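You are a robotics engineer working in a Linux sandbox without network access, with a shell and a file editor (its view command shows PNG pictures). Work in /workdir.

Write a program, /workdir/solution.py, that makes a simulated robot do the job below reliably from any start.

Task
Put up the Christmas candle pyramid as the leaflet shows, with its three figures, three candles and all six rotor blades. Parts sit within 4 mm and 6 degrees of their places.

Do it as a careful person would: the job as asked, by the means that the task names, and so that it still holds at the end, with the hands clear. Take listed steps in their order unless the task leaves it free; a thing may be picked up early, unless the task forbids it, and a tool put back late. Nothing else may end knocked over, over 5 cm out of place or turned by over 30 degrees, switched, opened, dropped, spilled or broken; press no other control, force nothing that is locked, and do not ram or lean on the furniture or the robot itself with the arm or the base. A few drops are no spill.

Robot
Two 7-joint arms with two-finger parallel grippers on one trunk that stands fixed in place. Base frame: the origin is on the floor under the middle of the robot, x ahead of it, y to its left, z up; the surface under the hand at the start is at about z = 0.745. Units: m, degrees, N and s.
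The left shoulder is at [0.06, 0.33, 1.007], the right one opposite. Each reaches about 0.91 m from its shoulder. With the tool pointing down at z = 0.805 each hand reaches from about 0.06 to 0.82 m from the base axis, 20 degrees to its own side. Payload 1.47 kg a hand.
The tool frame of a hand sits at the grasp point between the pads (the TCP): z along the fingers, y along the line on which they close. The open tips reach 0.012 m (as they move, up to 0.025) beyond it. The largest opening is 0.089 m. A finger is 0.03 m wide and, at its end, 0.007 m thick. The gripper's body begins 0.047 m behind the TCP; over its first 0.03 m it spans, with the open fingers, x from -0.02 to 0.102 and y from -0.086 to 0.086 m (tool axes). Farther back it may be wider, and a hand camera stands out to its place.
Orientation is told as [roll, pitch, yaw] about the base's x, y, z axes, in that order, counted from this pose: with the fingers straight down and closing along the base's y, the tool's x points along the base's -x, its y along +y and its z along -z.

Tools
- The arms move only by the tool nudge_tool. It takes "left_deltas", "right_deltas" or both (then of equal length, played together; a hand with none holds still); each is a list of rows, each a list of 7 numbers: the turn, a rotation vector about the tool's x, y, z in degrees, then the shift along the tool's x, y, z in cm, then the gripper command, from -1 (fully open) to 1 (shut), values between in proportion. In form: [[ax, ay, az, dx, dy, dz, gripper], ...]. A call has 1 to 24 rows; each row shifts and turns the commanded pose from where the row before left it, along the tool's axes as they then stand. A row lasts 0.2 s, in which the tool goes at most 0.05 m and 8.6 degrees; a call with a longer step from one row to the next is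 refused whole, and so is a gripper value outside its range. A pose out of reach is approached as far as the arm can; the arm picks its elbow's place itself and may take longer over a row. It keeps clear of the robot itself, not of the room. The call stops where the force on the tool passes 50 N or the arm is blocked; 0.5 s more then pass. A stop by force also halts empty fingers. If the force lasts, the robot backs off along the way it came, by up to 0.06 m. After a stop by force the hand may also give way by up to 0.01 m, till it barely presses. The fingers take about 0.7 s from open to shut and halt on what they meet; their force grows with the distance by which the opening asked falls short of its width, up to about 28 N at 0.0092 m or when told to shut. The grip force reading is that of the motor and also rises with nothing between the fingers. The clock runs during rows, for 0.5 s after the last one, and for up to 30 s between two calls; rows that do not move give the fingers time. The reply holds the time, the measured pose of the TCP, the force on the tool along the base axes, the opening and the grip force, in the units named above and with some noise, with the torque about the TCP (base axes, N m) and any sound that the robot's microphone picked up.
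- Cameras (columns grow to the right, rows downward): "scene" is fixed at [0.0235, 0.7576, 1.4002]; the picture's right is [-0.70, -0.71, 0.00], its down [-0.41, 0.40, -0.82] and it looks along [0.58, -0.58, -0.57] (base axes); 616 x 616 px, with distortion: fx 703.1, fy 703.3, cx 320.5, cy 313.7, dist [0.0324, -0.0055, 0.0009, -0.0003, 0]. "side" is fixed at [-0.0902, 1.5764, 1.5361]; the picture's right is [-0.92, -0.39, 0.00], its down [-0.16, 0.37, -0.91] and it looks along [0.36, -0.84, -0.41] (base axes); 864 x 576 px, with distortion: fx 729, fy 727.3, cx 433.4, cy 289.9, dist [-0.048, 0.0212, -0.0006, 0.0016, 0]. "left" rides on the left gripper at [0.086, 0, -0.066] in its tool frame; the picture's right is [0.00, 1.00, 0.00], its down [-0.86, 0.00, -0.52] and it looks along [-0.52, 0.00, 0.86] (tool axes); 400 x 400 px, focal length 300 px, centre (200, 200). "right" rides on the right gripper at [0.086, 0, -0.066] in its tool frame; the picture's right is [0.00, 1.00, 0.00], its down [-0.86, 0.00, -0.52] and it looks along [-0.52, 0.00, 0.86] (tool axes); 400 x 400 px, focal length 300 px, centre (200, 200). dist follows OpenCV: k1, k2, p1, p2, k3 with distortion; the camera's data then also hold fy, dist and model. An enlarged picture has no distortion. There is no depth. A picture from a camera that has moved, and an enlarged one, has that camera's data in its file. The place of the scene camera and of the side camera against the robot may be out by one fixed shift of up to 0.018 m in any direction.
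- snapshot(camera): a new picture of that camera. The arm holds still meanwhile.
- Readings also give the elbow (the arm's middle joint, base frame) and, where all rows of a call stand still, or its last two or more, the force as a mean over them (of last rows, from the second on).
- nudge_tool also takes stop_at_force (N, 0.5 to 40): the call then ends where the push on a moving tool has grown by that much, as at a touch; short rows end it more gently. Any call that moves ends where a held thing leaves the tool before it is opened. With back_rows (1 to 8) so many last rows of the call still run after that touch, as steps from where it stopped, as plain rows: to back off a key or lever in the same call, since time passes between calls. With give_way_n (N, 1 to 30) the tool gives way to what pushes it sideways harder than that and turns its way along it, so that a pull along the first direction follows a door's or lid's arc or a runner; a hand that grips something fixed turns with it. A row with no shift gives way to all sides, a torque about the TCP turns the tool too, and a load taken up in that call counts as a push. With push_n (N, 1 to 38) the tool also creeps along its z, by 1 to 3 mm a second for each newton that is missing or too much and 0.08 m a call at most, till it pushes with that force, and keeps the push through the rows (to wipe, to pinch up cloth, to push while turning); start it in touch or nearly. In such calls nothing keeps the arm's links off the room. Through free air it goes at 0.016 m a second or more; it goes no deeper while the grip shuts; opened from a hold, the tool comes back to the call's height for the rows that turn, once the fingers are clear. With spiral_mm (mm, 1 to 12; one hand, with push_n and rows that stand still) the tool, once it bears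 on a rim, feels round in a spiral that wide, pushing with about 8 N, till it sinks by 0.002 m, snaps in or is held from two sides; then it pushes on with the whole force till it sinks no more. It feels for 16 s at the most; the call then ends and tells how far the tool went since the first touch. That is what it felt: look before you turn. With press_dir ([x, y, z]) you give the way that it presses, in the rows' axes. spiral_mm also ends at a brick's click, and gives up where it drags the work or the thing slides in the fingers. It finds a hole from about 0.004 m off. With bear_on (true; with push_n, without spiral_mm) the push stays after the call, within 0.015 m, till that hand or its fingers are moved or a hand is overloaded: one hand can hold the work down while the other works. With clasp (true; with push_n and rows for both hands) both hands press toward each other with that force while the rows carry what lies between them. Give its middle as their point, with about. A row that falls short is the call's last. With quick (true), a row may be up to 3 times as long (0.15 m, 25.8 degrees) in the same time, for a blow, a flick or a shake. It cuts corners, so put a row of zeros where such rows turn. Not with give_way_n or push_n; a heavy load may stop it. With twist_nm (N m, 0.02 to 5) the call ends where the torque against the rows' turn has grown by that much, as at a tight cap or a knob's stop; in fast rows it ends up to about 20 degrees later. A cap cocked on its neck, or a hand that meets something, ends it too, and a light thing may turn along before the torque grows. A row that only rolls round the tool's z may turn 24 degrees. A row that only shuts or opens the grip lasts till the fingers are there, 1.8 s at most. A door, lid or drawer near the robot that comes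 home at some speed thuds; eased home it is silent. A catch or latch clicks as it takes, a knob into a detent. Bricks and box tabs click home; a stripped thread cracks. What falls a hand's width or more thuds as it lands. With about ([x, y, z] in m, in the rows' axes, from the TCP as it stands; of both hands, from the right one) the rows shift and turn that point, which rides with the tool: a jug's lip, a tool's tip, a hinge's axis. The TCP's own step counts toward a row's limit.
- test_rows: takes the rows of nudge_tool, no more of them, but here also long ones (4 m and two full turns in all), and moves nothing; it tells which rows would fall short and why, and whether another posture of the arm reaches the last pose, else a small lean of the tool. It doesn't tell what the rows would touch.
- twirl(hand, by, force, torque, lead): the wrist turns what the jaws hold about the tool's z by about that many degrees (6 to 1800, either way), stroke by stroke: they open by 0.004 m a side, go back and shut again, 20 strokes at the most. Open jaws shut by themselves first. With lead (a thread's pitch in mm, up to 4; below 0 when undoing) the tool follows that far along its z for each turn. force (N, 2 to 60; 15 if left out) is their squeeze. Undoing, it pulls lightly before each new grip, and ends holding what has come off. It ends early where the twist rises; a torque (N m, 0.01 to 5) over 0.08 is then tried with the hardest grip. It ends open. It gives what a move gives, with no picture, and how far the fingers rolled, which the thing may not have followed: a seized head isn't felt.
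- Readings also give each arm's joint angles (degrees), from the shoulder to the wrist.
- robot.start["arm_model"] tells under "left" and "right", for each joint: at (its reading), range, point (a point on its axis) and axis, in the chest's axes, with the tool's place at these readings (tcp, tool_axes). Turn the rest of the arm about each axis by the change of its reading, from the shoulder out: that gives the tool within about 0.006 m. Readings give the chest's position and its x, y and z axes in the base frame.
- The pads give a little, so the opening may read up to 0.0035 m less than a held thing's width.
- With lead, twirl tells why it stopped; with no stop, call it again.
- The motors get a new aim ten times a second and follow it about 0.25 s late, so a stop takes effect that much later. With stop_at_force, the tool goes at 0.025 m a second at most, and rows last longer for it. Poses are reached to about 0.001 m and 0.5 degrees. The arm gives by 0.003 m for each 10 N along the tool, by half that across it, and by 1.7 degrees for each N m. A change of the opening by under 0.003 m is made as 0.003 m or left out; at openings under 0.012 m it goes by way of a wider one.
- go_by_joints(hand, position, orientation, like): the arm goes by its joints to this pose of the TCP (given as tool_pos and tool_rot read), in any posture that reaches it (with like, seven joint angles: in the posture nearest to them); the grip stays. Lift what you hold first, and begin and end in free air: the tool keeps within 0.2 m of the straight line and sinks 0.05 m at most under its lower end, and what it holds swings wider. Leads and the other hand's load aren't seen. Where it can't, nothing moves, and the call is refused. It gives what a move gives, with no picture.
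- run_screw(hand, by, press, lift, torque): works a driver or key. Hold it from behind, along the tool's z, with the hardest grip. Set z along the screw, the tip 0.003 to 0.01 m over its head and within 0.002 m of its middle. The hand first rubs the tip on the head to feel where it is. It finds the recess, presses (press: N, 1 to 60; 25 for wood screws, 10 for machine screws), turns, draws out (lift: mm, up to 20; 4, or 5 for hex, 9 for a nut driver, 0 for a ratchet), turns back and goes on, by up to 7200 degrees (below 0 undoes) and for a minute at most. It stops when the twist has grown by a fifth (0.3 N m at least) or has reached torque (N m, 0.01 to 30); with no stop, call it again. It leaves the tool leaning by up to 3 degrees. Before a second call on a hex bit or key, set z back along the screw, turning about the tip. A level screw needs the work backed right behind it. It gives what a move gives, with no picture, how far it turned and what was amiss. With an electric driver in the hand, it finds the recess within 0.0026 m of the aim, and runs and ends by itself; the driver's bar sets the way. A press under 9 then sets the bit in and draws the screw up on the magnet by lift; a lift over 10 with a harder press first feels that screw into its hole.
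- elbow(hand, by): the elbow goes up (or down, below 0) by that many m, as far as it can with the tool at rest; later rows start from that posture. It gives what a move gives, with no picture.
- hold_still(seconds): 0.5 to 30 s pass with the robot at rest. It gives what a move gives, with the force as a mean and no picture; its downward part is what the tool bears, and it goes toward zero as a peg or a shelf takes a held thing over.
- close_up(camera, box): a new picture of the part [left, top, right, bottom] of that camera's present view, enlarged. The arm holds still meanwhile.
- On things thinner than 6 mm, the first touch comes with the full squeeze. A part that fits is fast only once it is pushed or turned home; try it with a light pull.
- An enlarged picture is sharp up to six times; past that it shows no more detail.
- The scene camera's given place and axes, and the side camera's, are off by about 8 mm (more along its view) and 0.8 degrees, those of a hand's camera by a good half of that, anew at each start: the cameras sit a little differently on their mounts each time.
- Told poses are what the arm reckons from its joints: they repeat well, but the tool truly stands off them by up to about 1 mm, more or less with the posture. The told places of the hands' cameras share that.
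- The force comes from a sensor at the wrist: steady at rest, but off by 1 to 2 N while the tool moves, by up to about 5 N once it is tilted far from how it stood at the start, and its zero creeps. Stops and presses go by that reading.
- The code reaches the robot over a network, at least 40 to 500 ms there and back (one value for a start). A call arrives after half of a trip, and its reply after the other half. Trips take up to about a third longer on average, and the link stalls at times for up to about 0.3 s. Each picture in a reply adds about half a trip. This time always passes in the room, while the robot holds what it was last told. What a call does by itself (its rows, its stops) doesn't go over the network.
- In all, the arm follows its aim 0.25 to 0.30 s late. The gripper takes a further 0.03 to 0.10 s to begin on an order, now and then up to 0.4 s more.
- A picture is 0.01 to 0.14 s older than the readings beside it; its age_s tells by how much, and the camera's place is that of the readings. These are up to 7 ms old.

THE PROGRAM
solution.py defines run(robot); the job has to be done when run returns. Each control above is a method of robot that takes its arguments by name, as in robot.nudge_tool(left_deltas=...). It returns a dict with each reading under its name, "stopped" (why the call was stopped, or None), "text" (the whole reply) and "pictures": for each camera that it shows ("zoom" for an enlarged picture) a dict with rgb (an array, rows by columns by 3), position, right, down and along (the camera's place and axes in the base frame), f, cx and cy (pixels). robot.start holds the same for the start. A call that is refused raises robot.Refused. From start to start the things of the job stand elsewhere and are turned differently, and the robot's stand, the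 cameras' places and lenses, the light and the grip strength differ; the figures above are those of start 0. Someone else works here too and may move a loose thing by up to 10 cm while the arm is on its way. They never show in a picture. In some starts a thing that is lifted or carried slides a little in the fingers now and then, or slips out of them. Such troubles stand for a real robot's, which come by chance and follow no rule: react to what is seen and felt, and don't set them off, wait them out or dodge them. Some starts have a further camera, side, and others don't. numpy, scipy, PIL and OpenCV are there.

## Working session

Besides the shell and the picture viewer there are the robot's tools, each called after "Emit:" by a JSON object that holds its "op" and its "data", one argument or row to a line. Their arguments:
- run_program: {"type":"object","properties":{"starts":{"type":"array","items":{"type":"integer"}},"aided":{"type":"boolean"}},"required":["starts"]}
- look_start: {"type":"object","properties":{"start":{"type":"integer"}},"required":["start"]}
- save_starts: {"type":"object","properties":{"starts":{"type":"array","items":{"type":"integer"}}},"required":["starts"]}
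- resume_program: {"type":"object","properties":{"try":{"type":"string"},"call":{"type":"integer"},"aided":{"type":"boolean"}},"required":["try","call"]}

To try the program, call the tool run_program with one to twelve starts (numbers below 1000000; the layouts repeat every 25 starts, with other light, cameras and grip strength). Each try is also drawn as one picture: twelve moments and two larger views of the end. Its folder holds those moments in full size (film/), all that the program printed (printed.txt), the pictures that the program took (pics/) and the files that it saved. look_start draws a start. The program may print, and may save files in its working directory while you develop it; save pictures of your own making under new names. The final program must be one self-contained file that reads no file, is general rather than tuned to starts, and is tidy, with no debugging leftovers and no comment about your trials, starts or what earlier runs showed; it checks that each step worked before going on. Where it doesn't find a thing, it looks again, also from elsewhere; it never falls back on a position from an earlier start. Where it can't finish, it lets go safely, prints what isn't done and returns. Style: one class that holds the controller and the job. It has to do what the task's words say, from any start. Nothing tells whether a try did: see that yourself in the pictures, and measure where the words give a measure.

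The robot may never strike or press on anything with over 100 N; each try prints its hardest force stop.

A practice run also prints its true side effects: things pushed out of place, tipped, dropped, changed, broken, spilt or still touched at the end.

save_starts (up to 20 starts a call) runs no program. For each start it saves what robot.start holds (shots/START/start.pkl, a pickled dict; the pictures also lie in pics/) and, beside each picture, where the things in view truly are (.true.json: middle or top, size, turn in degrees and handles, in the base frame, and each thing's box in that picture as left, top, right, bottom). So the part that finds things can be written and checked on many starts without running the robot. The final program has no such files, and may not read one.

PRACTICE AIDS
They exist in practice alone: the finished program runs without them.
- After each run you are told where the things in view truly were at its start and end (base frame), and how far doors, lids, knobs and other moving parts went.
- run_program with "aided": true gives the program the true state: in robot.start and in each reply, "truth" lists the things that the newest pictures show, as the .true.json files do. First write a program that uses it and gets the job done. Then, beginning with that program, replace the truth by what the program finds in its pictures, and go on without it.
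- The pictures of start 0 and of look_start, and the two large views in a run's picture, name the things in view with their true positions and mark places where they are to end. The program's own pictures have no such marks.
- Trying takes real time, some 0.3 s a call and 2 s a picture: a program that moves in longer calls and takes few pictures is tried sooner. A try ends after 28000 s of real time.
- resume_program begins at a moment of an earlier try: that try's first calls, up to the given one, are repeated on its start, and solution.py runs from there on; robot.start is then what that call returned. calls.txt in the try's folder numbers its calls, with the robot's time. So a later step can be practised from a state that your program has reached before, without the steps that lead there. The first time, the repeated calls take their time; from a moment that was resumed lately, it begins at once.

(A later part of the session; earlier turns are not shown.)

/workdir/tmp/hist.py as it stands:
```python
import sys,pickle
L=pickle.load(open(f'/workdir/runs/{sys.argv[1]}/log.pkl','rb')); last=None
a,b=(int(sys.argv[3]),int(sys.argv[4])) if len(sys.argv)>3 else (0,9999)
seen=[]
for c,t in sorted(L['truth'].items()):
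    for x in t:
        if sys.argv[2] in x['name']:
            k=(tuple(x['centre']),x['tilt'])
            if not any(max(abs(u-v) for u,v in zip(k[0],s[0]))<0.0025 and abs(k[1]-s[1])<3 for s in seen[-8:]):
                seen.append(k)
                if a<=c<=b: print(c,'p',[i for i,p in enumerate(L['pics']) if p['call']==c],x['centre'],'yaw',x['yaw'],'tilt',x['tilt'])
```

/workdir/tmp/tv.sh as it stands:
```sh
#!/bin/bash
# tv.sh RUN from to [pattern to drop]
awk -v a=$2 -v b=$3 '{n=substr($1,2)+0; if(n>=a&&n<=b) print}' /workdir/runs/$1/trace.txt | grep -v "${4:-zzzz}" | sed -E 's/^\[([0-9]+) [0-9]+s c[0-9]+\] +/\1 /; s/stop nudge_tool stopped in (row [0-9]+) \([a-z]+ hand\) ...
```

```bash
cd /workdir && W=330 tmp/tv.sh 026_start41 553 795 'detect\|appraise\|touch\|stop nudge\|hub p \[[0-9]*\] sup 0.[0-4]'; python3 tmp/hist.py 026_start41 hub 520 800;  grep calibrate runs/026*/trace.txt
```

```text
554 inserted True -0.8 0.5 -1.0 0.5 0.1 0.2 F [-0.3 0.2 7.7]
554 pecks [[-0.6, 0.4, -0.8], [-0.8, 0.5, -1.0]]
554 letgo gap 0.0155 F [-0.3 0.2 7.7]
557 fit#233 hub p [120] sup 0.74 by [-0.2 0. -0.5] [-0.3 -0.2 0. ] -> 575.0 14.9 888.4 -0.0 -0.3 -151.7
557 VERIFIED hub True
557 TAKE blade 837.9 -373.0 756.4 -33.2 7.8 88.4 right cost 3.2 w9 az-22 lean36 
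564 fit#234 blade p [121] sup 0.86 by [-1.8 -1.8 -0.7] [-0.2 -0.4 -0.1] -> 836.1 -374.8 755.8 -33.6 8.0 88.3
566 fit#235 blade p [121, 122] sup 0.86 by [ 0.1 0.5 -1. ] [ 0.1 0.7 -0.1] -> 836.2 -374.3 754.7 -32.9 7.9 88.3
566 fit#236 blade p [121, 122] sup 0.85 by [-0.4 -0.4 -0. ] [-0.2 0.2 -0.2] -> 835.6 -374.7 755.7 -32.7 8.1 88.1
572 dF [ 0.2 -0.5 -0.3]
572 lifted gap 0.0092 F [ 0.2 0.1 -1. ]
577 fit#237 hub p [123] sup 0.85 by [ 1.1 -1.2 0.6] [-0.1 -0.9 0.1] -> 576.2 16.4 889.0 -0.4 0.6 148.5
577 fit#240 hub p [123] sup 0.82 by [0.9 1.4 0.6] [ 0.2 -0.8 0.1] -> 576.2 16.4 889.0 0.2 0.6 -151.5
577 fit#243 hub p [123] sup 0.82 by [-1.6 2.4 0.6] [ 0.4 -0.6 0.2] -> 576.3 16.4 889.0 0.6 0.2 -91.5
577 fit#244 hub p [123] sup 0.83 by [-1.2 -0.9 0.2] [-0. -0.6 0.2] -> 576.2 16.4 889.3 -0.3 0.5 148.6
577 fit#247 hub p [123] sup 0.84 by [-0.7 -0.4 0.2] [-0. -0.6 0.1] -> 576.2 16.4 889.3 0.3 0.5 -151.5
577 fit#250 hub p [123] sup 0.82 by [-0.7 0.2 0.1] [ 0.1 -0.6 0.1] -> 576.2 16.4 889.3 0.6 0.1 -91.5
578 fit#251 blade p [124] sup 0.63 by [-0.7 0.5 0.4] [ 0.4 0.2 -0.2] -> 547.2 32.4 945.6 -0.3 24.5 148.0
578 fit#252 blade p [124] sup 0.45 by [ 4.9 -3.3 -5.6] [-0.6 -2.3 0.2] -> 552.2 29.2 941.6 -0.8 27.2 148.2
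580 fit#253 hub p [123, 125] sup 0.77 by [-0.1 -0. -0.5] [-0.1 0.3 -0. ] -> 576.0 16.3 888.8 0.3 0.2 -151.5
580 fit#254 hub p [123, 125] sup 0.77 by [ 0.1 -0. -0. ] [-0.1 -0.1 0. ] -> 576.1 16.2 889.2 0.4 0.3 -151.5
582 fit#255 blade p [126] sup 0.30 by [-0.4 0.2 0.4] [0.1 0.2 0.1] -> 561.0 25.5 920.8 0.1 0.9 148.9
582 fit#256 blade p [126] sup 0.39 by [-2.6 0.5 -0.5] [0.8 2.8 0.3] -> 558.8 26.0 917.9 0.8 -1.7 149.2
582 SLID?
582 fit#257 hub p [123, 125, 126] sup 0.64 by [-0.1 -0. -0.2] [0.1 0.2 0.1] -> 576.0 16.3 889.0 0.2 0.1 -151.4
583 insert az-30 lean6 seat 560.6 25.7 902.9 0.0 0.3 148.6 from -0.0 0.2 15.2 -0.2 -0.1 -0.2 F [ 0.3 0.2 -0.9]
598 inserted False 0.4 0.6 25.5 -0.2 -0.1 -0.1 F [-0.1 -0.1 -0.9]
598 pecks [[-0.2, -0.9, 11.1], [-0.6, -0.3, 11.1], [0.3, -0.4, 11.0], [0.0, -1.1, 10.9], [0.5, 0.1, 11.7]]
598 SETBACK in place : the blade did not go in
600 fit#258 hub p [127] sup 0.85 by [-0.3 -1.2 0.2] [ 0.3 -0.8 -3.1] -> 576.4 16.5 889.1 -0.5 0.7 145.5
600 fit#261 hub p [127] sup 0.82 by [0.2 0.1 0.1] [ 0.2 -0.6 -3.1] -> 576.4 16.5 889.1 0.3 0.8 -154.5
600 fit#264 hub p [127] sup 0.84 by [-0.7 1.2 0.1] [-0. -0.5 -3.1] -> 576.4 16.5 889.1 0.8 0.2 -94.5
600 fit#265 hub p [127] sup 0.85 by [-1.1 -0.8 0. ] [ 0.1 -0.8 -3.1] -> 576.4 16.5 889.2 -0.5 0.6 145.5
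600 fit#268 hub p [127] sup 0.83 by [-0.5 -0.4 0. ] [ 0. -0.8 -3.1] -> 576.4 16.4 889.2 0.4 0.7 -154.5
600 fit#271 hub p [127] sup 0.84 by [-0.6 0.3 -0. ] [ 0.1 -0.8 -3.1] -> 576.4 16.4 889.2 0.8 0.1 -94.5
601 fit#272 blade p [128] sup 0.62 by [-0.7 0.6 0.5] [ 0.4 0.4 -0.2] -> 547.4 32.9 944.9 -0.3 24.8 148.2
601 fit#273 blade p [128] sup 0.50 by [ 4.9 -2.8 -6.5] [-0.6 -2. -0.3] -> 552.3 29.8 939.8 -0.7 27.3 147.9
609 fit#274 finger p [129] sup 0.76 by [-0.9 -0.6 1.4] [ 0. 0. -0.] -> -1.0 -0.1 1.4 0.0 0.0 -0.0
609 fit#275 blade p [128] sup 0.43 by [ 5.2 -3. -8.2] [-1.5 -3. -0.2] -> 552.3 29.8 939.0 -0.5 28.6 148.0
609 fit#276 blade p [128] sup 0.63 by [ 1.8 -0.8 -10.1] [-2.7 -5.9 -0.2] -> 546.2 33.7 937.5 -0.9 17.7 148.1
609 fit#277 blade p [128] sup 0.44 by [-1.2 0.9 -0.8] [ 5.8 8.4 -0.1] -> 552.5 29.7 940.0 -0.7 29.1 148.0
609 fit#278 blade p [128] sup 0.72 by [ 2.8 -2.6 -10.5] [3.2 2.7 1.6] -> 544.7 35.4 927.4 -1.5 -8.6 150.3
609 fit#279 blade p [128] sup 0.35 by [ 4. -2. -7.4] [-0.1 -2.3 1. ] -> 554.7 28.6 945.5 -2.2 57.3 147.6
609 fit#280 blade p [128] sup 0.69 by [-0.1 0.2 -0.3] [ 0.5 -0. -0.1] -> 546.0 33.7 937.0 -1.3 17.5 147.8
609 fit#281 blade p [128] sup 0.68 by [-0. 0. -0.] [ 0.1 -0. -0. ] -> 546.0 33.7 936.9 -1.4 17.5 147.8
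609 fit#282 blade p [128, 129] sup 0.69 by [-1.2 0.7 -0. ] [0.9 0.5 0.4] -> 547.2 33.1 944.1 -0.7 24.4 148.6
609 fit#283 blade p [128, 129] sup 0.67 by [ 4. -2.5 -8.5] [ -6.4 -11.5 0.3] -> 547.2 33.2 944.1 -0.7 24.4 148.6
609 fit#284 blade p [128, 129] sup 0.68 by [-8. 4.8 6.8] [ 8.1 12.5 0.5] -> 547.2 33.2 944.1 -0.6 24.4 148.6
609 fit#285 blade p [128, 129] sup 0.33 by [-1.7 1. 0.2] [ 4.3 5.8 -0.1] -> 539.0 38.1 935.5 -0.8 -12.0 148.5
609 fit#286 blade p [128, 129] sup 0.22 by [ 3.6 -2.1 -4.9] [2.5 3.7 0.6] -> 558.1 26.8 944.6 -0.5 50.8 148.7
609 fit#287 blade p [128, 129] sup 0.66 by [-0. -0. -0.] [ 0. -0. 0.1] -> 547.2 33.2 944.1 -0.8 24.4 148.6
609 fit#288 blade p [128] sup 0.64 by [ 0.2 0.1 -0. ] [-0.4 -0.1 -0.5] -> 547.2 33.0 944.3 -0.5 24.7 148.2
609 MEASURED 2 1.3 -0.1 -0.2 -0.7 -0.9 0.2
611 fit#289 hub p [127, 129, 130] sup 0.78 by [-0.1 -0. -0.1] [-0.2 0.5 -0.1] -> 576.1 16.4 889.1 -0.0 0.3 145.4
613 fit#290 blade p [131] sup 0.38 by [ 0.1 -0.5 -0.5] [-0.6 0. -0.1] -> 561.1 26.2 920.4 0.3 0.6 145.3
613 fit#291 blade p [131] sup 0.39 by [ 0. -0.4 -0.7] [-0.6 0.2 -0.1] -> 560.9 26.2 920.2 0.4 0.5 145.3
613 SLID?
613 fit#292 hub p [127, 129, 130, 131] sup 0.70 by [ 0. -0. -0.] [-0.1 -0.1 -0.1] -> 576.2 16.3 889.1 -0.0 0.5 145.4
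614 insert az-36 lean6 seat 561.3 26.6 902.9 -0.0 0.5 145.4 from 0.5 0.1 14.8 -0.1 -0.0 -0.0 F [ 0.2 -0.2 -1.2]
648 inserted False 1.1 0.3 25.5 -0.3 -0.0 0.1 F [ 0. -0.2 -1. ]
648 pecks [[-0.7, -0.2, 9.9], [-0.4, -0.2, 10.2], [0.4, -1.0, 10.2], [-0.0, -1.7, 10.2], [-0.1, -0.7, 10.1], [-1.7, -0.8, 10.2], [-0.6, -1.0, 10.0], [-1.0, 0.2, 9.9], [0.6, -1.6, 10.3], [0.7, 0.1, 10.5], [1.3, 0.2, 10.1]]
648 SETBACK in place : the blade did not go in
650 fit#293 hub p [132] sup 0.83 by [-0.7 -1.2 0.2] [ 0.3 -0.9 -2.7] -> 576.2 16.3 889.3 -0.9 0.1 82.7
650 fit#296 hub p [132] sup 0.84 by [-0.2 -0. 0.2] [ 0.2 -0.6 -2.7] -> 576.2 16.4 889.3 -0.5 0.8 142.7
650 fit#299 hub p [132] sup 0.84 by [-1. 1. 0.2] [-0.2 -0.4 -2.7] -> 576.2 16.4 889.3 0.3 0.8 -157.3
650 fit#300 hub p [132] sup 0.83 by [-1.4 -0.9 0.2] [-0.1 -0.9 -2.7] -> 576.2 16.3 889.4 -0.9 0.0 82.7
650 fit#303 hub p [132] sup 0.84 by [-0.8 -0.5 0.1] [-0. -0.9 -2.7] -> 576.2 16.4 889.3 -0.5 0.7 142.7
650 fit#306 hub p [132] sup 0.84 by [-0.9 0.2 0.2] [-0. -0.8 -2.7] -> 576.2 16.4 889.3 0.4 0.7 -157.3
651 fit#307 blade p [133] sup 0.63 by [ 0.1 0.2 -0.1] [-0.5 -0. -0.6] -> 549.1 35.0 945.8 0.2 25.3 145.2
651 fit#308 blade p [133] sup 0.49 by [ 4.5 -2.9 -6.9] [-0.4 -0.7 -0.5] -> 553.4 32.0 939.4 -0.3 25.8 145.1
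659 fit#309 finger p [134] sup 0.78 by [-0.9 -0.6 1.1] [-0. 0. 0.] -> -1.0 -0.8 1.1 -0.0 0.0 0.0
659 fit#310 blade p [133] sup 0.46 by [ 4.5 -2.9 -7. ] [-0.3 -0.8 -0.4] -> 553.4 32.1 939.3 -0.4 25.8 145.1
659 fit#311 blade p [133] sup 0.64 by [ 4.3 -2.7 -8. ] [-6.2 -8.2 -0.5] -> 549.1 35.0 943.7 0.2 21.3 145.1
659 fit#312 blade p [133] sup 0.47 by [ 1.8 -0.8 -6.3] [-1. -1.8 -0.8] -> 552.2 32.8 943.5 -0.4 41.0 144.8
659 fit#313 blade p [133] sup 0.58 by [ 4.7 -3.5 -4.5] [2. 2.5 0.2] -> 547.4 36.3 935.4 -0.6 -8.2 145.6
659 fit#314 blade p [133] sup 0.49 by [-3.1 2.6 -0. ] [ 1.5 2.3 -1.7] -> 551.2 33.3 951.0 0.4 52.2 144.6
659 fit#315 blade p [133] sup 0.63 by [ 0. 0. -0.1] [-0.2 -0. -0.1] -> 549.1 35.0 943.8 0.3 21.4 145.1
659 fit#316 blade p [133] sup 0.64 by [ 0. -0. -0.] [-0. -0. 0.] -> 549.1 35.0 943.8 0.3 21.5 145.1
659 fit#317 blade p [133, 134] sup 0.65 by [ 0. -0.1 0.2] [-0.1 -0. -0. ] -> 549.3 35.0 945.9 -0.1 25.1 145.6
659 fit#318 blade p [133, 134] sup 0.65 by [ 5. -3.7 -8.6] [ -8.1 -11.5 0. ] -> 549.3 35.0 945.9 -0.1 25.1 145.6
659 fit#319 blade p [133, 134] sup 0.66 by [-6.6 4.5 7.2] [ 7.9 11.5 -0.2] -> 549.3 35.0 945.9 -0.1 25.1 145.6
659 fit#320 blade p [133, 134] sup 0.28 by [-0.7 0.2 0. ] [3.2 4.4 0.3] -> 541.6 40.4 938.2 -0.6 -10.4 145.7
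659 fit#321 blade p [133, 134] sup 0.25 by [ 0.3 0.5 -7.5] [ 4.5 5.3 -0.9] -> 556.6 29.7 941.1 -0.9 48.0 144.3
659 fit#322 blade p [133, 134] sup 0.65 by [-0. -0. -0.] [0. 0. 0.] -> 549.3 35.0 945.9 -0.1 25.1 145.6
659 fit#323 blade p [133] sup 0.65 by [ 0.1 0.3 -0.1] [-0.3 -0.1 -0.5] -> 549.1 35.0 946.0 0.1 25.4 145.2
659 MEASURED 2 -0.2 0.1 0.2 0.1 0.1 0.0
661 fit#324 hub p [132, 134, 135] sup 0.77 by [ 0.2 -0.4 0.1] [0.1 0.5 0.1] -> 576.2 16.0 889.4 -0.3 0.3 142.8
663 fit#325 blade p [136] sup 0.44 by [ 0.2 -0. -0.2] [-0.4 -0.1 -0.2] -> 561.5 26.3 921.1 -0.1 0.4 142.6
663 fit#326 blade p [136] sup 0.46 by [-0.3 -1.9 3.1] [2.9 5.8 1.2] -> 561.1 25.6 919.1 0.8 -6.3 144.0
663 fit#327 hub p [132, 134, 135, 136] sup 0.72 by [ 0. -0. -0.1] [-0.1 0. 0. ] -> 576.2 15.9 889.3 -0.2 0.3 142.8
664 insert az-41 lean6 seat 561.8 26.8 903.2 -0.2 0.3 142.8 from -0.2 0.1 14.7 0.1 0.0 -0.1 F [-0.2 0. -0.8]
714 inserted False 2.0 0.2 26.2 0.0 0.0 -0.1 F [-0.1 -0.4 -1.2]
714 pecks [[-0.7, -0.1, 10.3], [-0.8, -0.5, 10.2], [1.0, -0.3, 10.4], [-0.1, -1.0, 10.2], [0.0, -0.3, 10.3], [-1.4, -0.4, 10.3], [-0.4, -1.7, 10.3], [-0.6, 0.2, 10.2], [0.5, -1.2, 10.2], [1.0, 0.6, 11.1], [1.5, -0.5, 10.3], [-1.2, -1.1, 10.4], [-0.9, 0.0, 10.0], [0.3, -1.5, 10.3], [0.8, 0.0, 10.2], [-1.7, -0.7, 10.3], [2.3, -0.5
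714 SETBACK in place : the blade did not go in
716 fit#328 hub p [137] sup 0.83 by [ 0.4 -0.4 0.1] [ 0.2 -0.6 -1.4] -> 576.8 16.9 889.4 -0.8 0.1 81.4
716 fit#331 hub p [137] sup 0.85 by [0.4 1. 0.1] [ 0. -0.4 -1.4] -> 576.8 16.9 889.4 -0.4 0.6 141.4
716 fit#334 hub p [137] sup 0.85 by [-0.7 1.7 0. ] [-0.3 -0.5 -1.4] -> 576.8 16.9 889.4 0.2 0.7 -158.7
716 fit#335 hub p [137] sup 0.83 by [-0.7 -0.3 0.1] [-0.1 -0.7 -1.4] -> 576.8 16.9 889.3 -0.7 0.0 81.4
716 fit#338 hub p [137] sup 0.85 by [-0.1 0.1 0.1] [-0.1 -0.7 -1.4] -> 576.8 16.9 889.3 -0.4 0.6 141.4
716 fit#341 hub p [137] sup 0.84 by [-0.2 0.8 0.1] [-0. -0.6 -1.4] -> 576.8 16.9 889.3 0.3 0.6 -158.6
717 fit#342 blade p [138] sup 0.47 by [-0.3 -0.4 0. ] [-0.6 0.4 0.1] -> 551.4 35.0 946.3 0.2 24.9 143.3
717 fit#343 blade p [138] sup 0.63 by [-1.3 -0.9 -0.4] [0.6 1.2 1.3] -> 551.2 34.9 944.9 -0.3 23.6 144.3
717 SLID?
725 fit#344 finger p [139] sup 0.58 by [-1. -0.9 0.9] [0. 0. 0.] -> -1.1 -0.9 0.9 0.0 0.0 0.0
725 fit#345 blade p [138] sup 0.65 by [-1.3 -0.9 -0.4] [0.6 1.1 1.3] -> 551.2 34.9 945.0 -0.4 23.6 144.3
725 fit#346 blade p [138] sup 0.54 by [ 3.5 -3.7 1. ] [1.1 3.3 0. ] -> 552.7 33.4 942.6 0.4 7.6 143.1
725 fit#347 blade p [138] sup 0.43 by [ 1.2 -0.5 -4.5] [ 2. 1.7 -0.6] -> 555.6 31.8 942.9 -1.3 36.3 141.9
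725 fit#348 blade p [138] sup 0.46 by [-0.4 0. 1.9] [ 3.1 5.8 -0.5] -> 543.9 40.0 939.8 0.4 -11.6 142.2
725 fit#349 blade p [138] sup 0.35 by [-5.1 3.6 1.5] [ 5.6 7.4 -1. ] -> 554.4 32.1 949.5 -0.3 45.7 142.1
725 fit#350 blade p [138] sup 0.62 by [ 0.1 -0. 0. ] [ 0.3 -0.6 0.1] -> 551.2 34.8 945.2 -1.1 23.9 144.1
725 fit#351 blade p [138] sup 0.65 by [ 0. 0. -0.] [ 0.1 -0.1 -0. ] -> 551.2 34.8 945.2 -1.2 24.0 144.0
725 fit#352 blade p [138, 139] sup 0.66 by [-0.3 -0.6 -0.3] [ 0.5 -0.6 0.4] -> 551.3 34.7 946.2 -1.4 25.1 143.0
725 fit#353 blade p [138, 139] sup 0.62 by [ 4.7 -4. -9. ] [ -9. -11. 0.] -> 551.5 35.0 946.3 -0.1 25.1 143.1
725 fit#354 blade p [138, 139] sup 0.67 by [-6.7 4.3 6.8] [ 8.9 10.5 0.5] -> 551.3 34.7 946.2 -1.5 25.1 143.0
725 fit#355 blade p [138, 139] sup 0.22 by [-0.7 0.3 0.2] [ 3.1 6.1 -0.4] -> 543.6 40.3 937.9 0.5 -11.8 142.3
725 fit#356 blade p [138, 139] sup 0.24 by [-1.8 1.3 -8. ] [-1. -0.9 -1.1] -> 552.9 33.6 945.7 0.0 56.2 142.3
725 fit#357 blade p [138, 139] sup 0.66 by [-0.1 -0.1 -0. ] [ 0.4 -0.2 0.2] -> 551.3 34.7 946.2 -1.9 25.1 143.0
725 fit#358 blade p [138] sup 0.64 by [-0.3 -0.2 0.1] [0.1 0.2 0.4] -> 551.3 34.7 946.2 -1.9 24.9 143.4
725 MEASURED 2 0.1 0.6 -0.1 -1.4 0.2 0.1
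727 fit#359 hub p [137, 139, 140] sup 0.78 by [ 0.1 -0.3 0.2] [-0.1 0.3 -0. ] -> 576.8 16.6 889.5 -0.2 0.5 141.3
731 fit#360 blade p [141] sup 0.61 by [-0. -0.6 -0.5] [ 0.5 -0.7 0.3] -> 563.2 27.1 921.0 -1.1 0.9 141.7
731 fit#361 blade p [141] sup 0.65 by [-0.9 -0.2 -0.5] [2. 1.6 0.7] -> 562.4 27.9 918.8 -0.9 -1.8 142.1
731 fit#362 hub p [137, 139, 140, 141] sup 0.69 by [-0. -0. 0.] [ 0. -0.2 -0.1] -> 576.9 16.6 889.6 -0.3 0.6 141.3
732 insert az-63 lean7 seat 562.7 27.9 903.4 -0.3 0.6 141.3 from -0.2 -0.1 15.0 0.1 -0.1 0.1 F [-0.3 -0.4 -0.9]
790 inserted True -2.3 -1.1 -0.7 -0.4 0.2 0.1 F [-0.4 -0.3 6.1]
790 pecks [[0.4, -0.8, 9.5], [0.0, -1.0, 9.3], [1.3, -1.3, 9.6], [-0.0, -1.2, 9.8], [0.3, -0.4, 9.8], [-1.0, -0.3, 9.7], [-1.7, -1.2, 9.9], [-0.9, -0.0, 9.7], [-0.0, -1.3, 9.8], [-0.4, 0.8, 9.7], [1.9, -0.6, 9.5], [-1.3, -0.6, 9.7], [-2.2, 0.5, 9.8], [0.9, -1.2, 9.7], [1.3, 0.5, 9.6], [-2.0, -0.8, 9.6], [2.4, -0.8, 9.6], [-2.0, 
790 letgo gap 0.0088 F [-0.4 -0.3 6.1]
793 fit#366 hub p [142] sup 0.56 by [-2.8 2.7 -0.1] [-3.6 -2.5 0.5] -> 575.1 17.8 889.5 0.9 4.8 141.8
793 fit#373 hub p [142] sup 0.57 by [ 1.2 -0.9 0.1] [0.1 1.1 0.4] -> 575.1 17.9 889.2 0.6 4.8 141.8
793 fit#377 blade p [142] sup 0.75 by [0. 0.4 0.4] [-1. 0.1 0.2] -> 560.3 30.5 902.5 1.5 9.3 142.2
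793 VERIFIED blade True
793 TAKE blade 592.6 -392.6 761.8 -34.3 7.5 61.1 right cost 3.0 w9 az-13 lean34 
545 p [116] [0.576, 0.06, 0.959] yaw -92.0 tilt 1
548 p [118] [0.613, -0.007, 0.936] yaw -92.0 tilt 1
550 p [119] [0.576, 0.017, 0.931] yaw -92.0 tilt 1
557 p [120] [0.576, 0.017, 0.912] yaw -92.0 tilt 0
793 p [142] [0.575, 0.02, 0.913] yaw -98.0 tilt 5
runs/026_start28/trace.txt:[16 20s c5] calibrate right 0.73 -1.0 4.7 3.0 0.2 -0.3 -0.0
runs/026_start28/trace.txt:[28 36s c7] calibrate left 0.76 -11.1 -1.6 4.9 -0.0 -0.3 0.1
runs/026_start32/trace.txt:[16 21s c6] calibrate right 0.76 0.5 3.5 -2.7 0.1 -0.3 -0.1
runs/026_start32/trace.txt:[28 38s c7] calibrate left 0.73 -2.3 2.0 8.9 -0.2 0.2 -1.0
runs/026_start41/trace.txt:[16 22s c6] calibrate right 0.77 -5.4 -5.6 1.0 -0.0 -0.0 0.2
runs/026_start41/trace.txt:[28 40s c7] calibrate left 0.8 3.5 2.1 -5.6 -0.1 -0.4 -0.2
runs/026_start86/trace.txt:[16 22s c6] calibrate right 0.9 2.9 -2.6 -10.7 -0.5 -0.3 -0.1
runs/026_start86/trace.txt:[28 38s c7] calibrate left 0.78 3.4 -5.2 -4.9 0.5 -0.1 -0.1
```

```bash
cd /workdir && grep -h "pecks" runs/026_start41/trace.txt | sed -n 14,17p | cut -c1-700; OMP_NUM_THREADS=1 python3 tmp/show.py 026_start41 3 1.4 251 254 255 287 p129 377
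```

```text
[598 1599s c195]   pecks [[-0.2, -0.9, 11.1], [-0.6, -0.3, 11.1], [0.3, -0.4, 11.0], [0.0, -1.1, 10.9], [0.5, 0.1, 11.7]]
[648 1800s c202]   pecks [[-0.7, -0.2, 9.9], [-0.4, -0.2, 10.2], [0.4, -1.0, 10.2], [-0.0, -1.7, 10.2], [-0.1, -0.7, 10.1], [-1.7, -0.8, 10.2], [-0.6, -1.0, 10.0], [-1.0, 0.2, 9.9], [0.6, -1.6, 10.3], [0.7, 0.1, 10.5], [1.3, 0.2, 10.1]]
[714 2034s c209]   pecks [[-0.7, -0.1, 10.3], [-0.8, -0.5, 10.2], [1.0, -0.3, 10.4], [-0.1, -1.0, 10.2], [0.0, -0.3, 10.3], [-1.4, -0.4, 10.3], [-0.4, -1.7, 10.3], [-0.6, 0.2, 10.2], [0.5, -1.2, 10.2], [1.0, 0.6, 11.1], [1.5, -0.5, 10.3], [-1.2, -1.1, 10.4], [-0.9, 0.0, 10.0], [0.3, -1.5, 10.3], [0.8, 0.0, 10.2], [-1.7, -0.7, 10.3], [2.3, -0.5, 10.4]]
[790 2275s c216]   pecks [[0.4, -0.8, 9.5], [0.0, -1.0, 9.3], [1.3, -1.3, 9.6], [-0.0, -1.2, 9.8], [0.3, -0.4, 9.8], [-1.0, -0.3, 9.7], [-1.7, -1.2, 9.9], [-0.9, -0.0, 9.7], [-0.0, -1.3, 9.8], [-0.4, 0.8, 9.7], [1.9, -0.6, 9.5], [-1.3, -0.6, 9.7], [-2.2, 0.5, 9.8], [0.9, -1.2, 9.7], [1.3, 0.5, 9.6], [-2.0, -0.8, 9.6], [2.4, -0.8, 9.6], [-2.0, -1.3, 9.6], [-1.9, -0.7, -0.2], [-2.3, -1.1, -0.7]]
```

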